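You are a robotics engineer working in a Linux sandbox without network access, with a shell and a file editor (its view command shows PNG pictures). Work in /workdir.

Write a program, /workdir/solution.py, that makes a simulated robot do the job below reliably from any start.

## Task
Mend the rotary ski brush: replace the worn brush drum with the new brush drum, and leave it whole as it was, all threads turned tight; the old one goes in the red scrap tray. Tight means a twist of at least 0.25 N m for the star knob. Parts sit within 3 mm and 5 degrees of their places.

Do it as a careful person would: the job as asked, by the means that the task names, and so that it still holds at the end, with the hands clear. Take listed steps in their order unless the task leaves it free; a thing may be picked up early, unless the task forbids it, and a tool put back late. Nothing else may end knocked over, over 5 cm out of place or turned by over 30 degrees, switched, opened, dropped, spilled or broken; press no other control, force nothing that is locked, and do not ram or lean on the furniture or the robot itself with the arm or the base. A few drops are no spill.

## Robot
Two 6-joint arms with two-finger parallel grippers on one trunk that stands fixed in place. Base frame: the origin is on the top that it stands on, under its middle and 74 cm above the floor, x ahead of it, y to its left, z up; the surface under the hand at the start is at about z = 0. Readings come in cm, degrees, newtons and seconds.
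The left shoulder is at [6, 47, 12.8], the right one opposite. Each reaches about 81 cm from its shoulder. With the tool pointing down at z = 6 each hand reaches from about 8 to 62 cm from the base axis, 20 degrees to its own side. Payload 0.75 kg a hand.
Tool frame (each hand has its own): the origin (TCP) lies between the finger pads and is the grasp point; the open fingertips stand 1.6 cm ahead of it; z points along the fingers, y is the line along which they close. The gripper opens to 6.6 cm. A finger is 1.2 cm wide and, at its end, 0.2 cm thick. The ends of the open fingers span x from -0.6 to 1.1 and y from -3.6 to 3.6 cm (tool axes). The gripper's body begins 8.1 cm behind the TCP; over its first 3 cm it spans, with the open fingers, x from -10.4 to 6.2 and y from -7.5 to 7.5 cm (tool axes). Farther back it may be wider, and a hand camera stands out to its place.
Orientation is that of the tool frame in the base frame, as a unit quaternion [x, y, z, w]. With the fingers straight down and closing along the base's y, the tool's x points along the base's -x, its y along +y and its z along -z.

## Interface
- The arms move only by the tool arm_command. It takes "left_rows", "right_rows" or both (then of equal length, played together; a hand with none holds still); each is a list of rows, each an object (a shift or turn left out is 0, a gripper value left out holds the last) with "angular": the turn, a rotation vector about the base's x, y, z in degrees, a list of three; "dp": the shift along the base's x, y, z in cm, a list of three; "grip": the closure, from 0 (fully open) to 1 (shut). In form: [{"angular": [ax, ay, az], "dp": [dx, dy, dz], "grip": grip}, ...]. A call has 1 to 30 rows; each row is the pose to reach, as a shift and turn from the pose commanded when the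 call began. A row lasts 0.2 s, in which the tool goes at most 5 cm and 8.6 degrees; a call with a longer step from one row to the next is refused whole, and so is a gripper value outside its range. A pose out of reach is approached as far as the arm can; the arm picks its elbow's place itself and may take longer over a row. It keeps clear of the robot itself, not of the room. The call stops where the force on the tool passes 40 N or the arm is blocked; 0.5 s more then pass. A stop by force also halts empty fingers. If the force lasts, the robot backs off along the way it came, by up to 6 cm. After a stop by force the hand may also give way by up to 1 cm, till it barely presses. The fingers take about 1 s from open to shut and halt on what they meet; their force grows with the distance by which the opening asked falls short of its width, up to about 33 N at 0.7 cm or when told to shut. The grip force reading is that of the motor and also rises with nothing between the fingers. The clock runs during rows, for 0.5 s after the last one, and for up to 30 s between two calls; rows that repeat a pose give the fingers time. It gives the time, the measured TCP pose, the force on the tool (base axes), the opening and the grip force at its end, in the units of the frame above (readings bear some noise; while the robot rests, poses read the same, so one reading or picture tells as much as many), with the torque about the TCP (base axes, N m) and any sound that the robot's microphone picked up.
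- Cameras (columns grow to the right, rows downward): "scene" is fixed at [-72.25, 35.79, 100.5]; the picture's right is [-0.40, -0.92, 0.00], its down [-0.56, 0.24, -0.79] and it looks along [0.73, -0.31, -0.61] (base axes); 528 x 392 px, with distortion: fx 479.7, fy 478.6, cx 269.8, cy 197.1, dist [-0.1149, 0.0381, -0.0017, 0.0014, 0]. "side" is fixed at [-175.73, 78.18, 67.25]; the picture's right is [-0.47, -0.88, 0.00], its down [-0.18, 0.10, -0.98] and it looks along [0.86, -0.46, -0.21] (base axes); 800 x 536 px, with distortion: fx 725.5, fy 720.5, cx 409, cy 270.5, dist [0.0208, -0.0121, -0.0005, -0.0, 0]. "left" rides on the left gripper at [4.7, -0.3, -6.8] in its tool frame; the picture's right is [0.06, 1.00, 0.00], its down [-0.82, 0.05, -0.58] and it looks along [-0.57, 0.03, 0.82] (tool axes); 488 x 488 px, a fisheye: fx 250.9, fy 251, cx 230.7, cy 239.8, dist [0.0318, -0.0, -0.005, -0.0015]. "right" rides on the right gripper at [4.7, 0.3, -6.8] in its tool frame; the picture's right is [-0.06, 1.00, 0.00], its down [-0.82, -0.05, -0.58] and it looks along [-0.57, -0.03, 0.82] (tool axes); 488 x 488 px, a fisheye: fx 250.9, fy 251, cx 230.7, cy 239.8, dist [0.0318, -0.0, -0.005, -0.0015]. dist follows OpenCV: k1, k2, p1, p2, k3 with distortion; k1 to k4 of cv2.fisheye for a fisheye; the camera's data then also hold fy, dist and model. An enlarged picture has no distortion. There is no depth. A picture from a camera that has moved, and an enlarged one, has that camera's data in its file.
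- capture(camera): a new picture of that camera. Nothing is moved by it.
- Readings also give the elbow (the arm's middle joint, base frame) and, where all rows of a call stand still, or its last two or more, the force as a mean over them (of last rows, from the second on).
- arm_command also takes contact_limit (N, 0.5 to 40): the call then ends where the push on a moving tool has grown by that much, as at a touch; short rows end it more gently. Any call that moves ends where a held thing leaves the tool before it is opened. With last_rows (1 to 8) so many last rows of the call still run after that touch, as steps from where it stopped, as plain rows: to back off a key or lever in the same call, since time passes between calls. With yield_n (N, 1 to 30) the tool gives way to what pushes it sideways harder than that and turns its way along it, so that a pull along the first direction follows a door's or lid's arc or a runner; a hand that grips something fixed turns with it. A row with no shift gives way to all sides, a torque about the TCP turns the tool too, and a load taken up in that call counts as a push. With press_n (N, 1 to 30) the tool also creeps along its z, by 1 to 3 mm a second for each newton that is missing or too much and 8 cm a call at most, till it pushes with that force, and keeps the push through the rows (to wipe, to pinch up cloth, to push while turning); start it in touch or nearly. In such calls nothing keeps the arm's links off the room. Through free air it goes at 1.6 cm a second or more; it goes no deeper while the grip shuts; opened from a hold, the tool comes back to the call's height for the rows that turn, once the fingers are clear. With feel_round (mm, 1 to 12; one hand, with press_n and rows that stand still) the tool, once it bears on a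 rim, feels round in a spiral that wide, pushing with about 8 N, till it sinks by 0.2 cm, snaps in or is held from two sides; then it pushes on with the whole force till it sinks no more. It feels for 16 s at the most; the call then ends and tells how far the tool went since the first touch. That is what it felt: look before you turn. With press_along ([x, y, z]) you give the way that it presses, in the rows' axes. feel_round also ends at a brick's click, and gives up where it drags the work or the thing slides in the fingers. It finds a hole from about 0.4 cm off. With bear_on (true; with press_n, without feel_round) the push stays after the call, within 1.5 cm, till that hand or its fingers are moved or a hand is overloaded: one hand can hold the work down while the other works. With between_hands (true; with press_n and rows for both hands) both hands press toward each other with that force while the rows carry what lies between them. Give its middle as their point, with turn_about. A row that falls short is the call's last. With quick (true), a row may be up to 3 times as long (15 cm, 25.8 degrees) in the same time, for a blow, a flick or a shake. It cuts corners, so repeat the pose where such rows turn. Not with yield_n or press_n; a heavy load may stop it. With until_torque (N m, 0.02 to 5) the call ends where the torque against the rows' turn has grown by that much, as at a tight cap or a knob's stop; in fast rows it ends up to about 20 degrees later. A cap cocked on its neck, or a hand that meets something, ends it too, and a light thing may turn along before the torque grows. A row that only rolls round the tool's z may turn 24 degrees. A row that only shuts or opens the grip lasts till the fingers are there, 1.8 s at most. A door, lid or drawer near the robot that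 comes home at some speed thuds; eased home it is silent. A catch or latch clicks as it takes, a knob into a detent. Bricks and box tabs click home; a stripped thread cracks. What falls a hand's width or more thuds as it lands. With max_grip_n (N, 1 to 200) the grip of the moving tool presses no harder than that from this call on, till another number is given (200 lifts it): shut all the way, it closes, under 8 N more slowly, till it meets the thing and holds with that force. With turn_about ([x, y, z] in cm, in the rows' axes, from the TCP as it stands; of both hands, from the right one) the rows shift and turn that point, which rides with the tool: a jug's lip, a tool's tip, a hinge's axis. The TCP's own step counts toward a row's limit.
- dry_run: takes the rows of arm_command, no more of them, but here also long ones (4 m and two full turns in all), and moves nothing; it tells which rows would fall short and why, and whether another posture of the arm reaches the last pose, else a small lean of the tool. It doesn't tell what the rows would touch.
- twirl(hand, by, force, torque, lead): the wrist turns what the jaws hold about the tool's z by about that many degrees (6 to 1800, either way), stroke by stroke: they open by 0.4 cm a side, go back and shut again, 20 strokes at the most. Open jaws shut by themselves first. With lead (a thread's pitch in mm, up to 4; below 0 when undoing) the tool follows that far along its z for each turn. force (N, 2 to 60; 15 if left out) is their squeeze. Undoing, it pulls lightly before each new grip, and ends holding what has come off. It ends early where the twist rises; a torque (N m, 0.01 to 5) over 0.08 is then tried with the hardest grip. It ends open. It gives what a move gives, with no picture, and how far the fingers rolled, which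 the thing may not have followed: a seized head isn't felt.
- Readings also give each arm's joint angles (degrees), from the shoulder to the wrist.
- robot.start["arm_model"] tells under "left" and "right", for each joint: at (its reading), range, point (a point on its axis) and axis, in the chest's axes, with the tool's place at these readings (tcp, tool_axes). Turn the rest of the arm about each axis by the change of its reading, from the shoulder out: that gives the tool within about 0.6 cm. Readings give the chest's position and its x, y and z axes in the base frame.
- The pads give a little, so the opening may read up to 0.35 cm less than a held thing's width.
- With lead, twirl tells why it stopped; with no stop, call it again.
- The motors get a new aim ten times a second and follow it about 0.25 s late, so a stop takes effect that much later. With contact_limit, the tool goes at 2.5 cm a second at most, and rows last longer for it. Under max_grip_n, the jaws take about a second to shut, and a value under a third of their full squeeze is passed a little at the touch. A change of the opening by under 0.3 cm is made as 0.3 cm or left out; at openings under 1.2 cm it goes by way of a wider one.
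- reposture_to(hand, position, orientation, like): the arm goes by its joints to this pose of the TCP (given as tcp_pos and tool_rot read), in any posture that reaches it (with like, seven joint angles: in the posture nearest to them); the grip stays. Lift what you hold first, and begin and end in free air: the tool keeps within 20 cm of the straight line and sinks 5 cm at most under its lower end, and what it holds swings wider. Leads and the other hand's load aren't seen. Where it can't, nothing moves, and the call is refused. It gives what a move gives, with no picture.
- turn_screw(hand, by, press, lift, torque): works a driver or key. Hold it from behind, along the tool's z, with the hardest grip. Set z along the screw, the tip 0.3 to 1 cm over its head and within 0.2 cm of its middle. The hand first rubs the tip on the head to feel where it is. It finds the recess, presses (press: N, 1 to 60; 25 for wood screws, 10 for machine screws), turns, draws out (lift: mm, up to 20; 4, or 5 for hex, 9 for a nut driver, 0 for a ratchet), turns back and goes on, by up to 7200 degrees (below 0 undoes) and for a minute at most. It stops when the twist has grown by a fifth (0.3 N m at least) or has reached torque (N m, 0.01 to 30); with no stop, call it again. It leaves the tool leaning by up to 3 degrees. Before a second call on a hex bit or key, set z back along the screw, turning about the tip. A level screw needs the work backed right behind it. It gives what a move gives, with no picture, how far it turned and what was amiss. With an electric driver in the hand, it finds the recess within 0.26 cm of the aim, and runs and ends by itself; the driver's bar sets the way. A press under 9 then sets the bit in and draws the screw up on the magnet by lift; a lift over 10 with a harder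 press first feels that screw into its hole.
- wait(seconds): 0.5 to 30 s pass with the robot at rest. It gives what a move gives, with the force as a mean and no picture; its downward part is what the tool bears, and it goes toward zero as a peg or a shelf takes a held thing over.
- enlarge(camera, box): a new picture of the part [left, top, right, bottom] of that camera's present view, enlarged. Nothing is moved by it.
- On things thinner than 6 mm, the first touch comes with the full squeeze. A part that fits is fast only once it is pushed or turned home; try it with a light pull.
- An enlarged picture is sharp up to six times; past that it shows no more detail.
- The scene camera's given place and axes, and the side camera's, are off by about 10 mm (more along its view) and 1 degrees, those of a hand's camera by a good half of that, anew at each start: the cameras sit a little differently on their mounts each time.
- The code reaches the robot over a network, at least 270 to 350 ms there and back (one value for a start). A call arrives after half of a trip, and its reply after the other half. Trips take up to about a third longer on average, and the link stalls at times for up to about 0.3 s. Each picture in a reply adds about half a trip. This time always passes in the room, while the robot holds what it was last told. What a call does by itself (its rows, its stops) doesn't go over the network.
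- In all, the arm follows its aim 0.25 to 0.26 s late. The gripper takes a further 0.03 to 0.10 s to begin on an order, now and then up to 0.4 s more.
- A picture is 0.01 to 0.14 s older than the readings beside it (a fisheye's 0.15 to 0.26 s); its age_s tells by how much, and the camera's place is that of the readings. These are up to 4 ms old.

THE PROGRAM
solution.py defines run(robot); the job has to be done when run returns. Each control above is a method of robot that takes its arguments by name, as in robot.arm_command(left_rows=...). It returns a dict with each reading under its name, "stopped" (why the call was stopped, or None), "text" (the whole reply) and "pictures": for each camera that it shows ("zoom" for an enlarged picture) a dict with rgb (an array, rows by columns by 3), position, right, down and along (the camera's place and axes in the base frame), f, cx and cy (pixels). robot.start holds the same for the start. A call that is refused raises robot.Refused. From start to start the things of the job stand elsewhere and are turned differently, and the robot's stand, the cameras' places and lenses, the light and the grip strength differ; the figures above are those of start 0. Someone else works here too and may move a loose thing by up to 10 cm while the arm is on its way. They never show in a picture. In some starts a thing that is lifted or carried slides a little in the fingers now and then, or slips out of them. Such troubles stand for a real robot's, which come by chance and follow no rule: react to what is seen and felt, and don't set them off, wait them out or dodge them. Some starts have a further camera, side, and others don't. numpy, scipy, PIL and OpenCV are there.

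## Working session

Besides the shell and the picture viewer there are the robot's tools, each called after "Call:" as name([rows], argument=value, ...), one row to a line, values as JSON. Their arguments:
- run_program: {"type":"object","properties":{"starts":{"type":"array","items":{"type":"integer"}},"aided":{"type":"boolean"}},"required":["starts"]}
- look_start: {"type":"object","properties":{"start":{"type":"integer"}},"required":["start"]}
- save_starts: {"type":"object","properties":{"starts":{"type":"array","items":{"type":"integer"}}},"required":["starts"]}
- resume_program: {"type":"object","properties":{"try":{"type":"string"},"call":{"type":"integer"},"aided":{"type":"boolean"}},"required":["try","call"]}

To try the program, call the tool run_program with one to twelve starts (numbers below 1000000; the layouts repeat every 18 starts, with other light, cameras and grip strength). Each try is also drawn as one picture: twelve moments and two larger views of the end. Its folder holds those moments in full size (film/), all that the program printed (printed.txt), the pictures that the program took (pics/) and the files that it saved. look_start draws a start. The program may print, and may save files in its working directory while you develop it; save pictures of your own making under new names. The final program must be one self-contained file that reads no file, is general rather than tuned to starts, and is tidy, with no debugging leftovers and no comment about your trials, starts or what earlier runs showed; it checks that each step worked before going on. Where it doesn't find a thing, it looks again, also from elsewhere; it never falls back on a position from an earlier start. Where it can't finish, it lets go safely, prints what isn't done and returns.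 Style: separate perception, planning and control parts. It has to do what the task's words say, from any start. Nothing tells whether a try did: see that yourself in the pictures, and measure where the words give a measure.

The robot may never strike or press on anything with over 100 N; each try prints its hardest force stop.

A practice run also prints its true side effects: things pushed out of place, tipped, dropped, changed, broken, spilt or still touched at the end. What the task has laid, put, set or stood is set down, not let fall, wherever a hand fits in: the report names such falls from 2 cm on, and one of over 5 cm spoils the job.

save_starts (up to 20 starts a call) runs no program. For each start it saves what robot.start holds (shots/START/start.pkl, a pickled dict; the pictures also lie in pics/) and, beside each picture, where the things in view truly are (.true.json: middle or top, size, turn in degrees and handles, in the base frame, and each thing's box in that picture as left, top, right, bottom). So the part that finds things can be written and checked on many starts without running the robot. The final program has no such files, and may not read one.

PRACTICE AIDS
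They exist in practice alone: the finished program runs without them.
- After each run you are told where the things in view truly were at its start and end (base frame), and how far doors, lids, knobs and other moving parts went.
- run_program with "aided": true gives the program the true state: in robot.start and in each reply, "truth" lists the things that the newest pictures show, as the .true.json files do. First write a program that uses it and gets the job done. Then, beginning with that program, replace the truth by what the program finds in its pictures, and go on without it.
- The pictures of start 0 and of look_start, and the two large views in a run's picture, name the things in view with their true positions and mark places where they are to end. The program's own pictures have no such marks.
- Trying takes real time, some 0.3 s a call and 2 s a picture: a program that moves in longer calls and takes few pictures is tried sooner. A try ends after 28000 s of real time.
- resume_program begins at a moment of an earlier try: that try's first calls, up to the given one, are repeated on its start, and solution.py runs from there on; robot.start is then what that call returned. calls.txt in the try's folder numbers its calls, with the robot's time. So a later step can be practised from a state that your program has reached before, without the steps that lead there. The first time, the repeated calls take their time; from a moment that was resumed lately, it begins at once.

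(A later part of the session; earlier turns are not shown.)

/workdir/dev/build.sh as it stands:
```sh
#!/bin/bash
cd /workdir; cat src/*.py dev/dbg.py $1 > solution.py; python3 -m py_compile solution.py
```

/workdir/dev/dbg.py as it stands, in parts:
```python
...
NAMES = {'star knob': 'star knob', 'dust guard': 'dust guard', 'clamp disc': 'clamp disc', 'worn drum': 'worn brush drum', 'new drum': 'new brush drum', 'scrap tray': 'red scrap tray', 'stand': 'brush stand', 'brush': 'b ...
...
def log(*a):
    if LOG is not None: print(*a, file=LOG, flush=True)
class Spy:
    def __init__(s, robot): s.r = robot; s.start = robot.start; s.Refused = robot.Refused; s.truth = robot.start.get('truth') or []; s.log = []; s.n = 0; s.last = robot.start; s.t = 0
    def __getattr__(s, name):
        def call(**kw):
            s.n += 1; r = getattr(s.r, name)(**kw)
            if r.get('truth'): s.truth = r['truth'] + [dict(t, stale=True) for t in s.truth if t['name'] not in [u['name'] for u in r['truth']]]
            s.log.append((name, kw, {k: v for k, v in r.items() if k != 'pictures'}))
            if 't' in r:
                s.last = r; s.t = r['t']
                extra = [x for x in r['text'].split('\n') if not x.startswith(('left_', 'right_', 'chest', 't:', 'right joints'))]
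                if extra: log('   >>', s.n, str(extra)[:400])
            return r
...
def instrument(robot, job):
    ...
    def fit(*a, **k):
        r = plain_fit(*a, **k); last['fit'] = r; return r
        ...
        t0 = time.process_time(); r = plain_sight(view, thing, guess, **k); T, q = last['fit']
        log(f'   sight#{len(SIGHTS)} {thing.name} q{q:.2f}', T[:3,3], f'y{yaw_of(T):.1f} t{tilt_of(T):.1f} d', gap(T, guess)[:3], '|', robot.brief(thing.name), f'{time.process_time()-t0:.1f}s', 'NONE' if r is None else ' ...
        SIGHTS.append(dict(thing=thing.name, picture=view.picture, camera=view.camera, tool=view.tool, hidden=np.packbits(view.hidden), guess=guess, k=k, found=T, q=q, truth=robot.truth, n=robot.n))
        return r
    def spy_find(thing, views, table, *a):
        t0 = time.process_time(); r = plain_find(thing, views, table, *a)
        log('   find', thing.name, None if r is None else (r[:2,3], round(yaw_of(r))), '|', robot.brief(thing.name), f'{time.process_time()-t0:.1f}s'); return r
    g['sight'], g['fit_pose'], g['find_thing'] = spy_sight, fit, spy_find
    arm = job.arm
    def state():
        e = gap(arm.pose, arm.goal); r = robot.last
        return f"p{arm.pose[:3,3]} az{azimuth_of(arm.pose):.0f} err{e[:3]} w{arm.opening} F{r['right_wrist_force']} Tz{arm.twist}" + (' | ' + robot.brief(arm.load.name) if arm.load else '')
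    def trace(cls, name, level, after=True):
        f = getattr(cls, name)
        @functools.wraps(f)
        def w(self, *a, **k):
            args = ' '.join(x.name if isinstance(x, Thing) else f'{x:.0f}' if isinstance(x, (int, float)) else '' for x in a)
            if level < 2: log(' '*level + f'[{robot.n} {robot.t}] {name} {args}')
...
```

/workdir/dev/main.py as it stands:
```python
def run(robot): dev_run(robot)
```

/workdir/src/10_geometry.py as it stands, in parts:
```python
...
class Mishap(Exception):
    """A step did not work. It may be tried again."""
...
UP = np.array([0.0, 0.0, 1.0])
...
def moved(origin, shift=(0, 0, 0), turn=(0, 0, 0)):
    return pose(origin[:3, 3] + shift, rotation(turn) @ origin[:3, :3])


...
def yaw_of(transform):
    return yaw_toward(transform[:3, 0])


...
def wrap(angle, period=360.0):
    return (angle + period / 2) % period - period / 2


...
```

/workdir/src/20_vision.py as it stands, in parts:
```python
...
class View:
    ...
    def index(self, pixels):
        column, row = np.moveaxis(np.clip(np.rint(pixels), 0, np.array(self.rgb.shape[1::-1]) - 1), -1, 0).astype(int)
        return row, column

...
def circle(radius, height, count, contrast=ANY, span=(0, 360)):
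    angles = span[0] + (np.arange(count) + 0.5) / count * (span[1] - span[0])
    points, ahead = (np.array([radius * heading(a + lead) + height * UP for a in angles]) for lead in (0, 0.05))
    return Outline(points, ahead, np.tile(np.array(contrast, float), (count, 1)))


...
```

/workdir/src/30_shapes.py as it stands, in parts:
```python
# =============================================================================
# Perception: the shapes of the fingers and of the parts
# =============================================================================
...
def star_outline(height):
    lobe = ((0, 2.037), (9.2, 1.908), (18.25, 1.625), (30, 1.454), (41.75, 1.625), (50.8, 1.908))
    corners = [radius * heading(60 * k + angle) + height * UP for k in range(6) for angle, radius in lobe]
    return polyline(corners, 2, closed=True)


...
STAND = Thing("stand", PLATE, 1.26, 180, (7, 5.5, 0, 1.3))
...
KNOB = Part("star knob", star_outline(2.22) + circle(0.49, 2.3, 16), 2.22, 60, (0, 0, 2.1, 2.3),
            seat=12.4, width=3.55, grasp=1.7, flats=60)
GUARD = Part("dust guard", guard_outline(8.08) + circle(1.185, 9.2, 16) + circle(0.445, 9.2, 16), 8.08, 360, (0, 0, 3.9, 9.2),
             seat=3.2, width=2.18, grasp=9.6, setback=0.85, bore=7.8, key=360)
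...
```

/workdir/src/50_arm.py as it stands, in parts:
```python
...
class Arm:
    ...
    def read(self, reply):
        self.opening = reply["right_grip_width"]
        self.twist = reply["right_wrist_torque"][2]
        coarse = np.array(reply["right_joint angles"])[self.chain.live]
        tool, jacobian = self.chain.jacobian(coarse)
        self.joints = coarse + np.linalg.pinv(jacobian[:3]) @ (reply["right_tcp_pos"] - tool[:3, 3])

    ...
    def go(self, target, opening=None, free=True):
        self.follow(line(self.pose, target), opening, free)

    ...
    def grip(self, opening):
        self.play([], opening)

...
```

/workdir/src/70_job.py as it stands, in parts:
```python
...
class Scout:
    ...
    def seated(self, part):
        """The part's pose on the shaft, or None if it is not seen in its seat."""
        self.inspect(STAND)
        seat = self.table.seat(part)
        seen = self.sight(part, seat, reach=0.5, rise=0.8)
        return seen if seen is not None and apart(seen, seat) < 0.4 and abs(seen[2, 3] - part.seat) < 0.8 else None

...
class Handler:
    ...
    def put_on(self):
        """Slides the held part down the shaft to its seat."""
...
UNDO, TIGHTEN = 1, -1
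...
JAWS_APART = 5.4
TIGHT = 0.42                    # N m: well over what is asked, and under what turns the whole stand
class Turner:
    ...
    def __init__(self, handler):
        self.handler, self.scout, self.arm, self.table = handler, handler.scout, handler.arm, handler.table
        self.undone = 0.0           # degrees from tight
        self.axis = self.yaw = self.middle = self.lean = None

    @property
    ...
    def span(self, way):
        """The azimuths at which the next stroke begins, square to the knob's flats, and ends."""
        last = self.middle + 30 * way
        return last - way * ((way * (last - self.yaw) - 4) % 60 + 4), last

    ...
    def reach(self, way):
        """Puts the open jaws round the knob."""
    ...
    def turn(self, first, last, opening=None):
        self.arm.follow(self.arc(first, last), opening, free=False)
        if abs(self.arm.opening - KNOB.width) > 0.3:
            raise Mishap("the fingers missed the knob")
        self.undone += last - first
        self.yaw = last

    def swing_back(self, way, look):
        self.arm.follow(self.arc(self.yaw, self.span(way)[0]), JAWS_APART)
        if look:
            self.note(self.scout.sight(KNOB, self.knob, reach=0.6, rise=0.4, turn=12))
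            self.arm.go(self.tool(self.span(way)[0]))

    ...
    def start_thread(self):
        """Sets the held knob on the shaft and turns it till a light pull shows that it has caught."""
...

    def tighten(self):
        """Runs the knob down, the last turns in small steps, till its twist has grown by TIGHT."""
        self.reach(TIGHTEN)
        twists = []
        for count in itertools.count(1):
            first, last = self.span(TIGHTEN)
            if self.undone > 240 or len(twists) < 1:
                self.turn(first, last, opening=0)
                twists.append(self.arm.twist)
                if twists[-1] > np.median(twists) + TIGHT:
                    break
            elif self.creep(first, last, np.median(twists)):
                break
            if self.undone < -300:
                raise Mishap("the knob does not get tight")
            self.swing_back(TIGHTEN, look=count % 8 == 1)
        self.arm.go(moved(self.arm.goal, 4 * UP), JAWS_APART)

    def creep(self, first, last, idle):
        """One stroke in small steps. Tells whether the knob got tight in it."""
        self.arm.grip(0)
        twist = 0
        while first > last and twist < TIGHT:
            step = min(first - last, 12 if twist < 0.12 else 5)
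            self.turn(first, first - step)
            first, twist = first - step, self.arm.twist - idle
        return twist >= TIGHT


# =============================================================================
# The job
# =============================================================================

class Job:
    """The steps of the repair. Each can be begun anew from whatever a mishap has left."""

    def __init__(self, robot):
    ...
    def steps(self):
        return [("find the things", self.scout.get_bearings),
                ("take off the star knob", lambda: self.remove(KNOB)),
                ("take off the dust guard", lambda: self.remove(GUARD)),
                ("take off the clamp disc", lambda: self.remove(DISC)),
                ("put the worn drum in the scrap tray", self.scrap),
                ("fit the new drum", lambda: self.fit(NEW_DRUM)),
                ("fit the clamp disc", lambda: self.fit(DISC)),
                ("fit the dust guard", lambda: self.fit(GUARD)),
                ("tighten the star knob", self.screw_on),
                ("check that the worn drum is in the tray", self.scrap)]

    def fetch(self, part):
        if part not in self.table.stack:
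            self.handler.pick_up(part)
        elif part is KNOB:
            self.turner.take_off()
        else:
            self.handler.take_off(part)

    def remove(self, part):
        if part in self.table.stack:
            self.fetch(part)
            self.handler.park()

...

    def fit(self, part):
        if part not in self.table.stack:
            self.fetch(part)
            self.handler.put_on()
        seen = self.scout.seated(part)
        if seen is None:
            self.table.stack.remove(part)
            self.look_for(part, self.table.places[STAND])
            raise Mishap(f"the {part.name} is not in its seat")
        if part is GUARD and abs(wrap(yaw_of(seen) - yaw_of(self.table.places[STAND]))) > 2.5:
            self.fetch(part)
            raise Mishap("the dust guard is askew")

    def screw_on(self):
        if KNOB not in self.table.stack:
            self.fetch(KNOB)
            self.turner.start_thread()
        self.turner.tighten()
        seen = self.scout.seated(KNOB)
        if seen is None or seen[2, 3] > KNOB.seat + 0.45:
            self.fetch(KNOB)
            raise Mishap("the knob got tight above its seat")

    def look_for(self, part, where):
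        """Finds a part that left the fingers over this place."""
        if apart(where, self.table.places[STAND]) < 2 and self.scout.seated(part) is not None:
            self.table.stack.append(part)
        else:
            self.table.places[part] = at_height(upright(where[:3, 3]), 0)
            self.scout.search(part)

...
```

View /workdir/tmp/m.png

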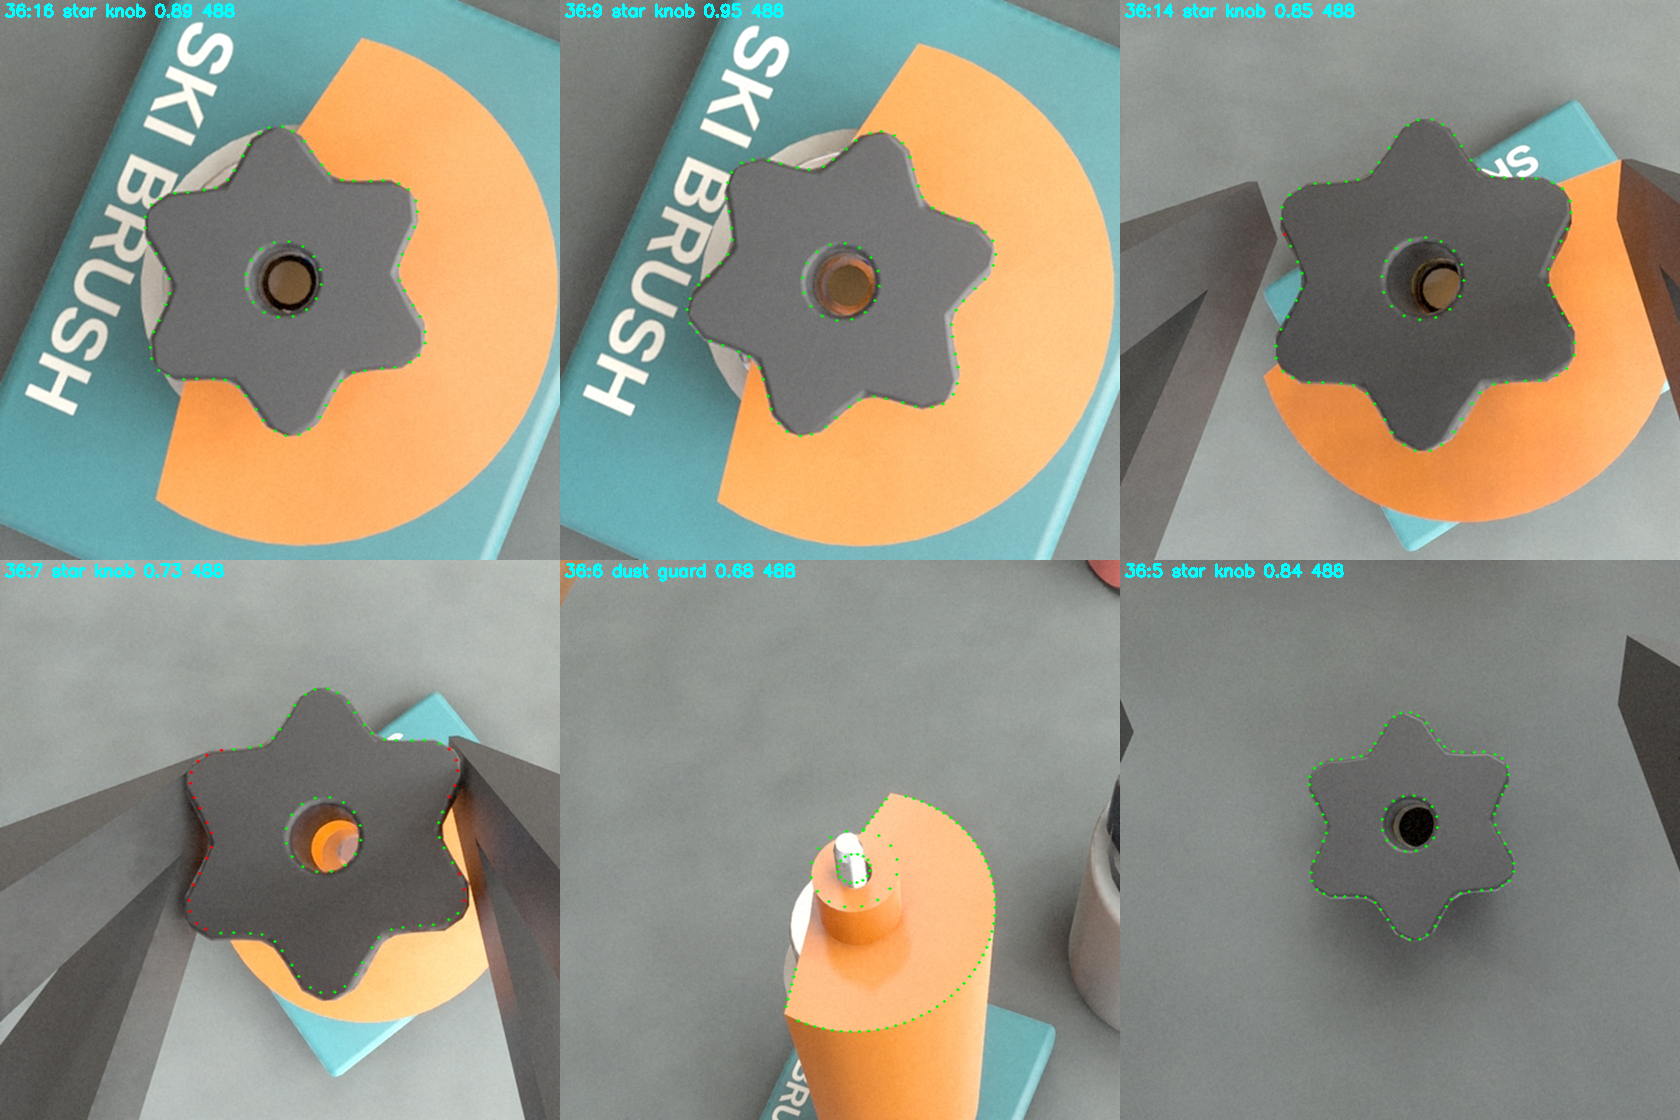

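```bash
cd /workdir; python3 - <<'EOF'
p='src/30_shapes.py'; s=open(p).read()
s=s.replace("((0, 2.037), (9.2, 1.908), (18.25, 1.625), (30, 1.454), (41.75, 1.625), (50.8, 1.908))","((0, 2.065), (9.2, 1.94), (18.25, 1.655), (30, 1.48), (41.75, 1.655), (50.8, 1.94))")
s=s.replace(" + circle(1.185, 9.2, 16)","")
open(p,'w').write(s)
p='src/70_job.py'; s=open(p).read()
s=s.replace('''        self.axis = self.yaw = self.middle = self.lean = None
''','''        self.idle_twists = []       # what the twist reads while the knob runs freely
        self.axis = self.yaw = self.middle = self.lean = None
''')
a=s.index('    def tighten(self):'); b=s.index('# =============================================================================\n# The job')
s=s[:a]+'''    def tighten(self):
        """Runs the knob down, the last turns in small steps, till its twist has grown by TIGHT."""
        self.reach(TIGHTEN)
        for count in itertools.count(1):
            if self.creep() if self.undone < 240 and self.idle_twists else self.run_down():
                break
            if self.undone < -900:
                raise Mishap("the knob does not get tight")
            self.swing_back(TIGHTEN, look=count % 8 == 1)
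        self.arm.go(moved(self.arm.goal, 4 * UP), JAWS_APART)

    def added_twist(self):
        return self.arm.twist - np.median(self.idle_twists)

    def run_down(self):
        """One whole stroke. Tells whether the knob got tight in it."""
        self.turn(*self.span(TIGHTEN), opening=0)
        self.idle_twists.append(self.arm.twist)
        return self.added_twist() > TIGHT

    def creep(self):
        """The same in small steps. A twist that stays high but grows no more is all that the stand will bear."""
        first, last = self.span(TIGHTEN)
        self.arm.grip(0)
        twists = [0]
        while first > last:
            step = min(first - last, 12 if twists[-1] < 0.12 else 5)
            self.turn(first, first - step)
            first -= step
            twists.append(self.added_twist())
            if twists[-1] > TIGHT or min(twists[-4:]) > 0.75 * TIGHT:
                return True
        return False


'''+s[b:]
a=s.index('    def fit(self, part):'); b=s.index('    def look_for(self')
s=s[:a]+'''    def fit(self, part):
        if part not in self.table.stack:
            self.fetch(part)
            self.handler.put_on()
        seen = self.scout.seated(part)
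        if seen is None:
            self.table.stack.remove(part)
            raise Mishap(f"the {part.name} is not in its seat")
        if part is GUARD and self.askew(seen) > 2.5:
            self.fetch(part)
            raise Mishap("the dust guard is askew")

    def askew(self, guard):
        return abs(wrap(yaw_of(guard) - yaw_of(self.table.places[STAND])))

    def screw_on(self):
        if KNOB not in self.table.stack:
            self.fit(GUARD)
            self.fetch(KNOB)
            self.turner.start_thread()
        self.turner.tighten()
        guard = self.scout.seated(GUARD)
        if self.turner.undone > 800 or (guard is not None and self.askew(guard) > 4):
            self.fetch(KNOB)
            raise Mishap("the knob got tight with a part out of its seat")

'''+s[b:]
s=s.replace('''                ("fit the dust guard", lambda: self.fit(GUARD)),
''','''                ("fit the dust guard", lambda: self.fit(GUARD)),
''')
open(p,'w').write(s)
p='dev/dbg.py'; s=open(p).read()
s=s.replace("""            if r.get('truth'): s.truth =""","""            for t in r.get('truth') or []:
                old = [u for u in s.truth if u['name'] == t['name']]; held = s.held()
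                if old and 'centre' in t and t['name'] != held and (np.linalg.norm(np.subtract(t['centre'], old[0]['centre'])) > 0.6 or abs(t.get('tilt', 0) - old[0].get('tilt', 0)) > 10):
                    log('   ** MOVED', s.n, name, t['name'], old[0]['centre'], '->', t['centre'], 'yaw', old[0]['yaw'], t['yaw'], 'tilt', t.get('tilt'))
            if r.get('truth'): s.truth =""")
s=s.replace("s.last = robot.start; s.t = 0","s.last = robot.start; s.t = 0; s.held = lambda: None")
s=s.replace("    arm = job.arm\n    def state():","    arm = job.arm; robot.held = lambda: arm.load and NAMES[arm.load.name]\n    def state():")
open(p,'w').write(s)
EOF
dev/build.sh dev/main.py
```

```text
(no output)
```

Call:
run_program(starts=[54,56,57,58,61,64], aided=true)

```text
start 54: the program ran to its end; ended at 848 s after 447 calls; force stops 0; side effects: none; picture: runs/030_start54/film.png
truly, at the start (base frame, cm): new brush drum middle [12.2, 0.0, 3.5], turned -148.0 degrees; clamp disc middle [3.5, -16.3, 10.4], turned -45.0 degrees; dust guard middle [4.4, -15.4, 7.8], turned -45.0 degrees; star knob middle [3.5, -16.3, 13.5], turned -45.0 degrees; worn brush drum middle [3.5, -16.3, 6.3], turned -45.0 degrees; scrap top [31.1, -26.8, 0.4], turned 177.0 degrees; red scrap tray middle [31.1, -26.8, 1.5], turned 177.0 degrees; leaflet middle [45.2, -7.3, 13.3], turned -51.0 degrees
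truly, at the end (base frame, cm): new brush drum middle [12.2, 0.0, 3.5], turned -148.0 degrees; clamp disc middle [47.1, -35.1, 0.6], turned -99.0 degrees; dust guard middle [37.7, -54.2, 4.6], turned -151.0 degrees; star knob middle [37.3, -41.2, 1.2], turned -17.0 degrees; worn brush drum middle [14.9, -29.3, 3.5], turned -52.0 degrees; scrap top [31.1, -26.8, 0.4], turned 177.0 degrees; red scrap tray middle [31.1, -26.8, 1.5], turned 177.0 degrees; leaflet middle [45.2, -7.3, 13.3], turned -51.0 degrees
Trouble: the stand is not to be seen
Trouble: the knob does not come off
Trouble: the hand has no room to reach into the tray
Trouble: the hand has no room to look
Trouble: the hand has no room to look
Trouble: the hand has no room to look
Trouble: the hand has no room to look
NOT DONE put the worn drum in the scrap tray
gave up 447 847.7

start 56: the program ran to its end; ended at 997 s after 518 calls; force stops 0; side effects: none; picture: runs/030_start56/film.png
truly, at the start (base frame, cm): new brush drum middle [49.7, -30.4, 3.5], turned 180.0 degrees; clamp disc middle [10.6, -16.3, 10.4], turned -45.0 degrees; dust guard middle [11.5, -15.4, 7.8], turned -45.0 degrees; star knob middle [10.6, -16.3, 13.5], turned -45.0 degrees; worn brush drum middle [10.6, -16.3, 6.3], turned -45.0 degrees; scrap top [34.3, -25.2, 0.4], turned 67.0 degrees; red scrap tray middle [34.3, -25.2, 1.5], turned 67.0 degrees
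truly, at the end (base frame, cm): new brush drum middle [11.8, -16.3, 6.3], turned -27.0 degrees; clamp disc middle [11.9, -16.3, 10.4], turned -25.0 degrees; dust guard middle [12.4, -15.2, 7.8], turned -27.0 degrees; star knob middle [11.9, -16.3, 13.5], turned 170.0 degrees; worn brush drum middle [34.3, -25.2, 3.9], turned -79.0 degrees; scrap top [34.3, -25.2, 0.4], turned 67.0 degrees; red scrap tray middle [34.3, -25.2, 1.5], turned 67.0 degrees; leaflet middle [56.9, -8.5, 13.3], turned -54.0 degrees
Trouble: the fingers missed the knob
Trouble: the star knob sits badly in the fingers
Trouble: the star knob sits badly in the fingers
done 518 997.1

start 57: the program ran to its end; ended at 374 s after 175 calls; force stops 0; side effects: none; picture: runs/030_start57/film.png
truly, at the start (base frame, cm): new brush drum middle [16.2, -36.3, 3.5], turned 112.0 degrees; clamp disc middle [3.5, -16.3, 10.4], turned -45.0 degrees; dust guard middle [4.4, -15.4, 7.8], turned -45.0 degrees; star knob middle [3.5, -16.3, 13.5], turned -45.0 degrees; worn brush drum middle [3.5, -16.3, 6.3], turned -45.0 degrees; scrap top [24.4, -24.6, 0.4], turned 66.0 degrees; red scrap tray middle [24.4, -24.6, 1.5], turned 66.0 degrees; leaflet middle [41.3, -4.0, 13.3], turned -38.0 degrees; brush stand middle [3.5, -16.3, 6.6], turned -45.0 degrees
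truly, at the end (base frame, cm): new brush drum middle [16.2, -36.3, 3.5], turned 112.0 degrees; clamp disc middle [4.1, -16.3, 10.4], turned -36.0 degrees; dust guard middle [4.9, -15.2, 7.8], turned -36.0 degrees; star knob middle [11.6, -12.9, 1.6], turned 146.0 degrees; worn brush drum middle [4.1, -16.2, 6.3], turned -37.0 degrees; scrap top [24.4, -24.6, 0.4], turned 66.0 degrees; red scrap tray middle [24.4, -24.6, 1.5], turned 66.0 degrees; leaflet middle [41.3, -4.0, 13.3], turned -38.0 degrees
Trouble: the fingers missed the knob
Trouble: the knob is not seen on the shaft
Trouble: the knob is not seen on the shaft
Trouble: the knob is not seen on the shaft
Trouble: the knob is not seen on the shaft
NOT DONE take off the star knob
gave up 175 373.3

start 58: the program ran to its end; ended at 31 s after 16 calls; force stops 0; side effects: none; picture: runs/030_start58/film.png
truly, at the start (base frame, cm): new brush drum middle [17.5, -20.1, 3.5], turned 9.0 degrees; clamp disc middle [3.5, -16.3, 10.4], turned -45.0 degrees; dust guard middle [4.4, -15.4, 7.8], turned -45.0 degrees; star knob middle [3.5, -16.3, 13.5], turned -45.0 degrees; worn brush drum middle [3.5, -16.3, 6.3], turned -45.0 degrees; scrap top [52.3, -27.9, 0.4], turned 60.0 degrees; leaflet middle [32.8, 7.0, 13.3], turned -36.0 degrees; red scrap tray middle [52.3, -27.9, 1.5], turned 60.0 degrees
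truly, at the end (base frame, cm): new brush drum middle [17.5, -20.1, 3.5], turned 9.0 degrees; clamp disc middle [3.5, -16.3, 10.4], turned -45.0 degrees; dust guard middle [4.4, -15.4, 7.8], turned -45.0 degrees; star knob middle [3.5, -16.3, 13.5], turned -45.0 degrees; worn brush drum middle [3.5, -16.3, 6.3], turned -45.0 degrees; scrap top [52.3, -27.9, 0.4], turned 60.0 degrees; red scrap tray middle [52.3, -27.9, 1.5], turned 60.0 degrees; leaflet middle [32.8, 7.0, 13.3], turned -36.0 degrees
Trouble: the hand has no room to turn the knob
Trouble: the hand has no room to look
Trouble: the hand has no room to look
Trouble: the hand has no room to look
Trouble: the hand has no room to look
NOT DONE find the things
gave up 16 31.0

start 61: the program ran to its end; ended at 884 s after 470 calls; force stops 0; side effects: none; picture: runs/030_start61/film.png
truly, at the start (base frame, cm): new brush drum middle [15.4, -35.8, 3.5], turned 41.0 degrees; clamp disc middle [10.6, -16.3, 10.4], turned -45.0 degrees; dust guard middle [11.5, -15.4, 7.8], turned -45.0 degrees; star knob middle [10.6, -16.3, 13.5], turned -45.0 degrees; worn brush drum middle [10.6, -16.3, 6.3], turned -45.0 degrees; scrap top [33.3, -10.6, 0.4], turned -18.0 degrees; brush stand middle [10.6, -16.3, 6.6], turned -45.0 degrees; red scrap tray middle [33.3, -10.6, 1.5], turned -18.0 degrees
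truly, at the end (base frame, cm): new brush drum middle [10.6, -16.2, 6.3], turned -44.0 degrees; clamp disc middle [10.6, -16.2, 10.4], turned -35.0 degrees; dust guard middle [11.5, -15.3, 7.8], turned -45.0 degrees; star knob middle [10.6, -16.3, 13.5], turned -69.0 degrees; worn brush drum middle [33.2, -10.6, 3.9], turned -95.0 degrees; scrap top [33.3, -10.6, 0.4], turned -18.0 degrees; red scrap tray middle [33.3, -10.6, 1.5], turned -18.0 degrees
done 470 883.9

start 64: the program ran to its end; ended at 898 s after 467 calls; force stops 0; side effects: none; picture: runs/030_start64/film.png
truly, at the start (base frame, cm): new brush drum middle [54.5, -29.7, 3.5], turned 87.0 degrees; clamp disc middle [10.6, -16.3, 10.4], turned -45.0 degrees; dust guard middle [11.5, -15.4, 7.8], turned -45.0 degrees; star knob middle [10.6, -16.3, 13.5], turned -45.0 degrees; worn brush drum middle [10.6, -16.3, 6.3], turned -45.0 degrees; scrap top [29.5, -37.1, 0.4], turned -179.0 degrees; red scrap tray middle [29.5, -37.1, 1.5], turned -179.0 degrees; brush stand middle [10.6, -16.3, 6.6], turned -45.0 degrees
truly, at the end (base frame, cm): new brush drum middle [10.6, -16.2, 6.3], turned -165.0 degrees; clamp disc middle [10.6, -16.3, 10.4], turned -46.0 degrees; dust guard middle [11.5, -15.3, 7.8], turned -45.0 degrees; star knob middle [10.6, -16.3, 13.5], turned -13.0 degrees; worn brush drum middle [29.5, -37.2, 3.9], turned -93.0 degrees; scrap top [29.5, -37.0, 0.4], turned -179.0 degrees; red scrap tray middle [29.5, -37.0, 1.5], turned -179.0 degrees; leaflet middle [58.3, -7.8, 13.3], turned -48.0 degrees
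done 467 897.5
```

```bash
cd /workdir; echo == 58; grep -av "follow" runs/030_start58/log.txt | cut -c1-210 | head -14; echo == 54;  grep -av "follow" runs/030_start54/log.txt | cut -c1-210 | head -60
```

```text
== 58
[0 0] get_bearings 
   find brush (array([  0.18, -17.03]), -43) | brush [3.5, -16.3, 6.6] y-45.0 t0 f0.0 2.1s
   find new drum (array([ 16.42, -21.51]), 35) | new drum [17.5, -20.1, 3.5] y9.0 t0 f0.0 1.2s
   find scrap tray (array([ 49.91, -27.36]), 61) | scrap tray [52.3, -27.9, 1.5] y60.0 t0 f0.0 (stale) 2.4s
 [6 10.9] calibrate 
!!!! MISHAP 6 10.9 the hand has no room to turn the knob p[ 15.06 -22.15  29.98] az-30 err[ 0.06 -0.15 -0.02] w6.6 F[3.3, 2.8, 3.5] Tz-0.08
[6 10.9] recover 
    [8 19.7] grip 7  p[ 14.97 -22.2   29.93] az-30 err[-0.09 -0.05 -0.05] w6.6 F[0.4, 1.1, 1.0] Tz-0.15 
 [8 19.7] inspect stand
!!!! MISHAP 8 19.7 the hand has no room to look p[ 14.97 -22.2   29.93] az-30 err[-0.09 -0.05 -0.05] w6.6 F[0.4, 1.1, 1.0] Tz-0.15
[8 19.7] recover 
    [10 22.1] grip 7  p[ 14.97 -22.21  29.93] az-30 err[ 0.   -0.01 -0.  ] w6.6 F[-0.1, 1.1, 0.6] Tz-0.1 
 [10 22.1] inspect stand
!!!! MISHAP 10 22.1 the hand has no room to look p[ 14.97 -22.21  29.93] az-30 err[ 0.   -0.01 -0.  ] w6.6 F[-0.1, 1.1, 0.6] Tz-0.1
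== 54
[0 0] get_bearings 
   find brush (array([ 43.97, -19.71]), -180) | brush [3.5, -16.3, 6.6] y-45.0 t0 f0.0 2.3s
   find new drum (array([10.73,  2.88]), 15) | new drum [12.2, 0.0, 3.5] y-148.0 t0 f0.0 1.3s
   find scrap tray (array([ 30.88, -25.09]), -3) | scrap tray [31.1, -26.8, 1.5] y177.0 t0 f0.0 2.3s
 [6 11.1] calibrate 
   sight#0 brush q0.31 [ 49.76 -18.31  -2.76] y175.8 t2.1 d [ 5.8   1.4  -2.76] | brush [3.5, -16.3, 6.6] y-45.0 t0 f0.0 (stale) 0.7s NONE
   sight#1 brush q0.26 [ 43.79 -25.37  -2.2 ] y176.8 t5.5 d [-0.18 -5.65 -2.2 ] | brush [3.5, -16.3, 6.6] y-45.0 t0 f0.0 0.6s NONE
   sight#2 brush q0.30 [ 43.91 -25.07  -1.6 ] y175.6 t5.2 d [-0.06 -5.36 -1.6 ] | brush [3.5, -16.3, 6.6] y-45.0 t0 f0.0 0.5s NONE
   sight#3 brush q0.34 [ 45.39 -23.08   0.99] y176.7 t2.9 d [ 1.43 -3.36  0.99] | brush [3.5, -16.3, 6.6] y-45.0 t0 f0.0 0.6s NONE
   sight#4 brush q0.28 [ 48.76 -18.34  -1.62] y174.1 t5.3 d [ 4.79  1.37 -1.62] | brush [3.5, -16.3, 6.6] y-45.0 t0 f0.0 0.4s NONE
   sight#5 brush q0.30 [ 49.81 -18.98  -1.53] y177.8 t3.4 d [ 5.84  0.74 -1.53] | brush [3.5, -16.3, 6.6] y-45.0 t0 f0.0 0.5s NONE
   sight#6 brush q0.32 [ 49.97 -17.97  -3.18] y173.1 t5.2 d [ 6.    1.75 -3.18] | brush [3.5, -16.3, 6.6] y-45.0 t0 f0.0 0.6s NONE
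   sight#7 brush q0.38 [ 49.2  -18.57  -2.51] y178.9 t3.2 d [ 5.24  1.15 -2.51] | brush [3.5, -16.3, 6.6] y-45.0 t0 f0.0 0.5s NONE
!!!! MISHAP 24 63.9 the stand is not to be seen p[ 44.13 -19.87  17.94] az-105 err[ 0.16 -0.16 -0.06] w6.6 F[1.9, 0.1, 2.6] Tz-0.04
[24 63.9] recover 
    [26 67.2] grip 7  p[ 44.13 -19.76  18.87] az-105 err[-0.    0.11 -0.13] w6.6 F[0.3, 0.1, -4.7] Tz-0.01 
 [26 67.2] inspect stand
   sight#8 stand q0.22 [ 45.4  -20.79  -0.  ] y178.3 t0.0 d [ 1.43 -1.08 -0.  ] | stand [3.5, -16.3, 6.6] y-45.0 t0 f0.0 (stale) 0.2s NONE
 [29 70.5] search stand
   find brush (array([  3.24, -15.43]), 137) | brush [3.5, -16.3, 6.6] y-45.0 t0 f0.0 (stale) 0.6s
   sight#9 stand q0.57 [  2.83 -15.94  -0.09] y137.2 t0.0 d [-0.42 -0.51 -0.09] | stand [3.5, -16.3, 6.6] y-45.0 t0 f0.0 (stale) 0.2s NONE
   find brush (array([ 12.09, -17.24]), 17) | brush [3.5, -16.3, 6.6] y-45.0 t0 f0.0 (stale) 0.8s
   sight#10 stand q0.15 [ 11.11 -16.2   -0.03] y7.8 t0.0 d [-0.98  1.05 -0.03] | stand [3.5, -16.3, 6.6] y-45.0 t0 f0.0 (stale) 0.2s NONE
   find brush (array([  9.83, -20.15]), -36) | brush [3.5, -16.3, 6.6] y-45.0 t0 f0.0 (stale) 0.7s
   sight#11 stand q0.19 [  9.8  -20.62  -0.02] y-44.9 t0.0 d [-0.03 -0.47 -0.02] | stand [3.5, -16.3, 6.6] y-45.0 t0 f0.0 (stale) 0.2s NONE
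   find brush (array([  4.14, -14.95]), -44) | brush [3.5, -16.3, 6.6] y-45.0 t0 f0.0 (stale) 0.7s
   sight#12 stand q0.68 [  3.71 -15.16  -0.38] y-44.2 t0.0 d [-0.43 -0.21 -0.38] | stand [3.5, -16.3, 6.6] y-45.0 t0 f0.0 (stale) 0.2s 
   sight#13 stand q0.65 [  1.6  -15.05  -0.19] y134.8 t0.0 d [-2.11  0.11  0.19] | stand [3.5, -16.3, 6.6] y-45.0 t0 f0.0 0.2s 
   sight#14 stand q0.67 [  1.74 -15.47   0.05] y135.5 t0.0 d [ 0.14 -0.41  0.24] | stand [3.5, -16.3, 6.6] y-45.0 t0 f0.0 0.2s 
[44 89.4] get_bearings 
   find brush (array([  2.14, -14.44]), -44) | brush [3.5, -16.3, 6.6] y-45.0 t0 f0.0 5.4s
   find new drum (array([10.57,  1.19]), 14) | new drum [12.2, 0.0, 3.5] y-148.0 t0 f0.0 3.3s
   find scrap tray (array([ 30.88, -25.09]), -3) | scrap tray [31.1, -26.8, 1.5] y177.0 t0 f0.0 6.0s
 [52 104.8] calibrate 
   sight#15 brush q0.95 [  2.2  -15.43   0.91] y-45.4 t3.7 d [ 0.05 -0.99  0.91] | brush [3.5, -16.3, 6.6] y-45.0 t0 f0.0 0.7s 
   sight#16 brush q0.76 [  2.23 -15.87   1.02] y-44.9 t3.2 d [-0.63  0.09  0.14] | brush [3.5, -16.3, 6.6] y-45.0 t0 f0.0 0.6s 
   sight#17 brush q0.88 [  2.81 -15.66   0.89] y-46.0 t3.1 d [ 0.05  0.71 -0.11] | brush [3.5, -16.3, 6.6] y-45.0 t0 f0.0 0.6s 
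   sight#18 brush q0.71 [  2.97 -14.79   1.56] y-45.5 t3.5 d [-0.37  1.34  0.69] | brush [3.5, -16.3, 6.6] y-45.0 t0 f0.0 0.6s 
   sight#19 brush q0.85 [  2.18 -15.62   1.06] y-45.2 t3.7 d [-1.13 -0.11 -0.48] | brush [3.5, -16.3, 6.6] y-45.0 t0 f0.0 0.6s 
   sight#20 brush q0.89 [  2.87 -15.09   1.08] y-46.6 t3.7 d [-0.    1.04  0.05] | brush [3.5, -16.3, 6.6] y-45.0 t0 f0.0 0.7s 
   sight#21 brush q0.95 [  2.25 -15.4    0.91] y-46.0 t4.0 d [-1.14  0.37 -0.14] | brush [3.5, -16.3, 6.6] y-45.0 t0 f0.0 0.7s 
   sight#22 brush q0.89 [  2.51 -15.46   0.95] y-46.0 t3.6 d [-0.48  0.5   0.08] | brush [3.5, -16.3, 6.6] y-45.0 t0 f0.0 0.6s 
   find new drum (array([13.  , -0.56]), 25) | new drum [12.2, 0.0, 3.5] y-148.0 t0 f0.0 3.2s
   find scrap tray (array([ 31.27, -27.48]), -4) | scrap tray [31.1, -26.8, 1.5] y177.0 t0 f0.0 5.2s
==== step 1 at call 68
[68 148.3] remove star knob
 [68 148.3] take_off 
 [68 148.3] reach 1
 [68 148.3] inspect stand
   sight#23 stand q0.98 [  4.1  -16.66   0.05] y-46.1 t0.0 d [0.03 0.03 0.05] | stand [3.5, -16.3, 6.6] y-45.0 t0 f0.0 0.2s 
   sight#24 star knob q0.89 [  4.15 -16.65  12.54] y-46.1 t0.0 d [ 0.05  0.01 -0.22] | star knob [3.5, -16.3, 13.5] y-45.0 t0 f12.4 1.5s 
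  [75 170.8] turn -46 15  p[  4.06 -16.69  14.08] az15 err[-0.09 -0.04 -0.02] w3.54 F[-1.9, -9.2, 0.9] Tz-0.18 star knob [3.5, -16.3, 13.6] y16.0 t0 f12.4 stand [3.5, -16.3, 6.6] y-45.0 t0 f0.0
   sight#25 star knob q0.89 [  4.03 -16.7   12.31] y14.9 t0.0 d [-0.12 -0.05 -0.11] | star knob [3.5, -16.3, 13.6] y16.0 t0 f12.4 0.5s 
  [79 179.2] turn -45 15  p[  4.14 -16.66  14.01] az15 err[ 0.11  0.04 -0.11] w3.54 F[-1.4, -9.1, 0.3] Tz-0.18 star knob [3.5, -16.3, 13.6] y76.0 t0 f12.4 stand [3.5, -16.3, 6.6] y-45.0 t0 f0.0
  [81 185.2] turn -45 15  p[  4.04 -16.69  14.31] az15 err[0.   0.01 0.17] w3.54 F[0.4, -10.1, 5.1] Tz-0.16 star knob [3.5, -16.3, 13.6] y136.0 t0 f12.5 stand [3.5, -16.3, 6.6] y-45.0 t0 f0.0
  [83 191.6] turn -45 15  p[  4.04 -16.71  14.22] az15 err[ 0.01 -0.01  0.06] w3.54 F[-2.6, -9.4, 2.0] Tz-0.2 star knob [3.5, -16.3, 13.6] y-163.0 t0 f12.5 stand [3.5, -16.3, 6.6] y-45.0 t0 f0.0
  [85 198.0] turn -45 15  p[  4.07 -16.68  14.3 ] az15 err[0.04 0.02 0.12] w3.54 F[-0.7, -11.0, 3.9] Tz-0.19 star knob [3.5, -16.3, 13.6] y-103.0 t0 f12.5 stand [3.5, -16.3, 6.6] y-45.0 t0 f0.0
  [87 204.1] turn -45 15  p[  4.08 -16.67  14.28] az15 err[0.04 0.03 0.07] w3.54 F[-1.8, -8.7, 1.7] Tz-0.18 star knob [3.5, -16.3, 13.7] y-43.0 t0 f12.5 stand [3.5, -16.3, 6.6] y-45.0 t0 f0.0
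  [89 210.8] turn -45 15  p[  4.1  -16.68  14.33] az15 err[0.06 0.02 0.1 ] w3.54 F[-0.7, -8.7, 4.3] Tz-0.18 star knob [3.5, -16.3, 13.7] y17.0 t0 f12.5 stand [3.5, -16.3, 6.6] y-45.0 t0 f0.0
  [91 216.9] turn -45 15  p[  4.07 -16.68  14.35] az15 err[0.03 0.02 0.1 ] w3.54 F[-0.4, -8.8, 3.8] Tz-0.17 star knob [3.5, -16.3, 13.7] y77.0 t0 f12.6 stand [3.5, -16.3, 6.6] y-45.0 t0 f0.0
```

```bash
cd /workdir; ls; wc -l src/*.py dev/*.py; ls runs | tail -20
```

```text
__pycache__
dev
old
pics
runs
shots
solution.py
src
start0
tmp
   165 src/10_geometry.py
   223 src/20_vision.py
    89 src/30_shapes.py
   136 src/35_finding.py
   202 src/50_arm.py
    34 src/55_calib.py
   202 src/60_planning.py
   509 src/70_job.py
    78 dev/base.py
   109 dev/dbg.py
    19 dev/e1.py
    17 dev/e10.py
    24 dev/e11.py
    13 dev/e12.py
    31 dev/e13.py
    37 dev/e14.py
     8 dev/e15.py
    47 dev/e16.py
    28 dev/e17.py
    13 dev/e18.py
    19 dev/e19.py
    21 dev/e2.py
    61 dev/e20.py
    18 dev/e21.py
    23 dev/e3.py
    19 dev/e4.py
    26 dev/e5.py
    22 dev/e6.py
    23 dev/e7.py
    31 dev/e8.py
    16 dev/e9.py
    44 dev/fingers.py
    18 dev/fingers2.py
    26 dev/fingers3.py
    15 dev/fr.py
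    27 dev/fr2.py
    34 dev/geom.py
    46 dev/geom2.py
    35 dev/kin.py
    24 dev/lib.py
     1 dev/main.py
     1 dev/main_r.py
    12 dev/mont.py
    12 dev/plot.py
    12 dev/show.py
    10 dev/t1.py
    25 dev/t10.py
    15 dev/t11.py
    14 dev/t12.py
     7 dev/t13.py
     3 dev/t14.py
    30 dev/t2.py
    12 dev/t3.py
     6 dev/t4.py
    19 dev/t5.py
    23 dev/t6.py
    11 dev/t7.py
    13 dev/t8.py
    17 dev/t9.py
    15 dev/top.py
    75 dev/vis.py
  2865 total
024_start20
024_start22
024_start24
024_start25
024_start30
024_start34
024_start35
025_start34
026_start34
027_start36
027_start39
027_start41
028_start36
029_start36
030_start54
030_start56
030_start57
030_start58
030_start61
030_start64
```

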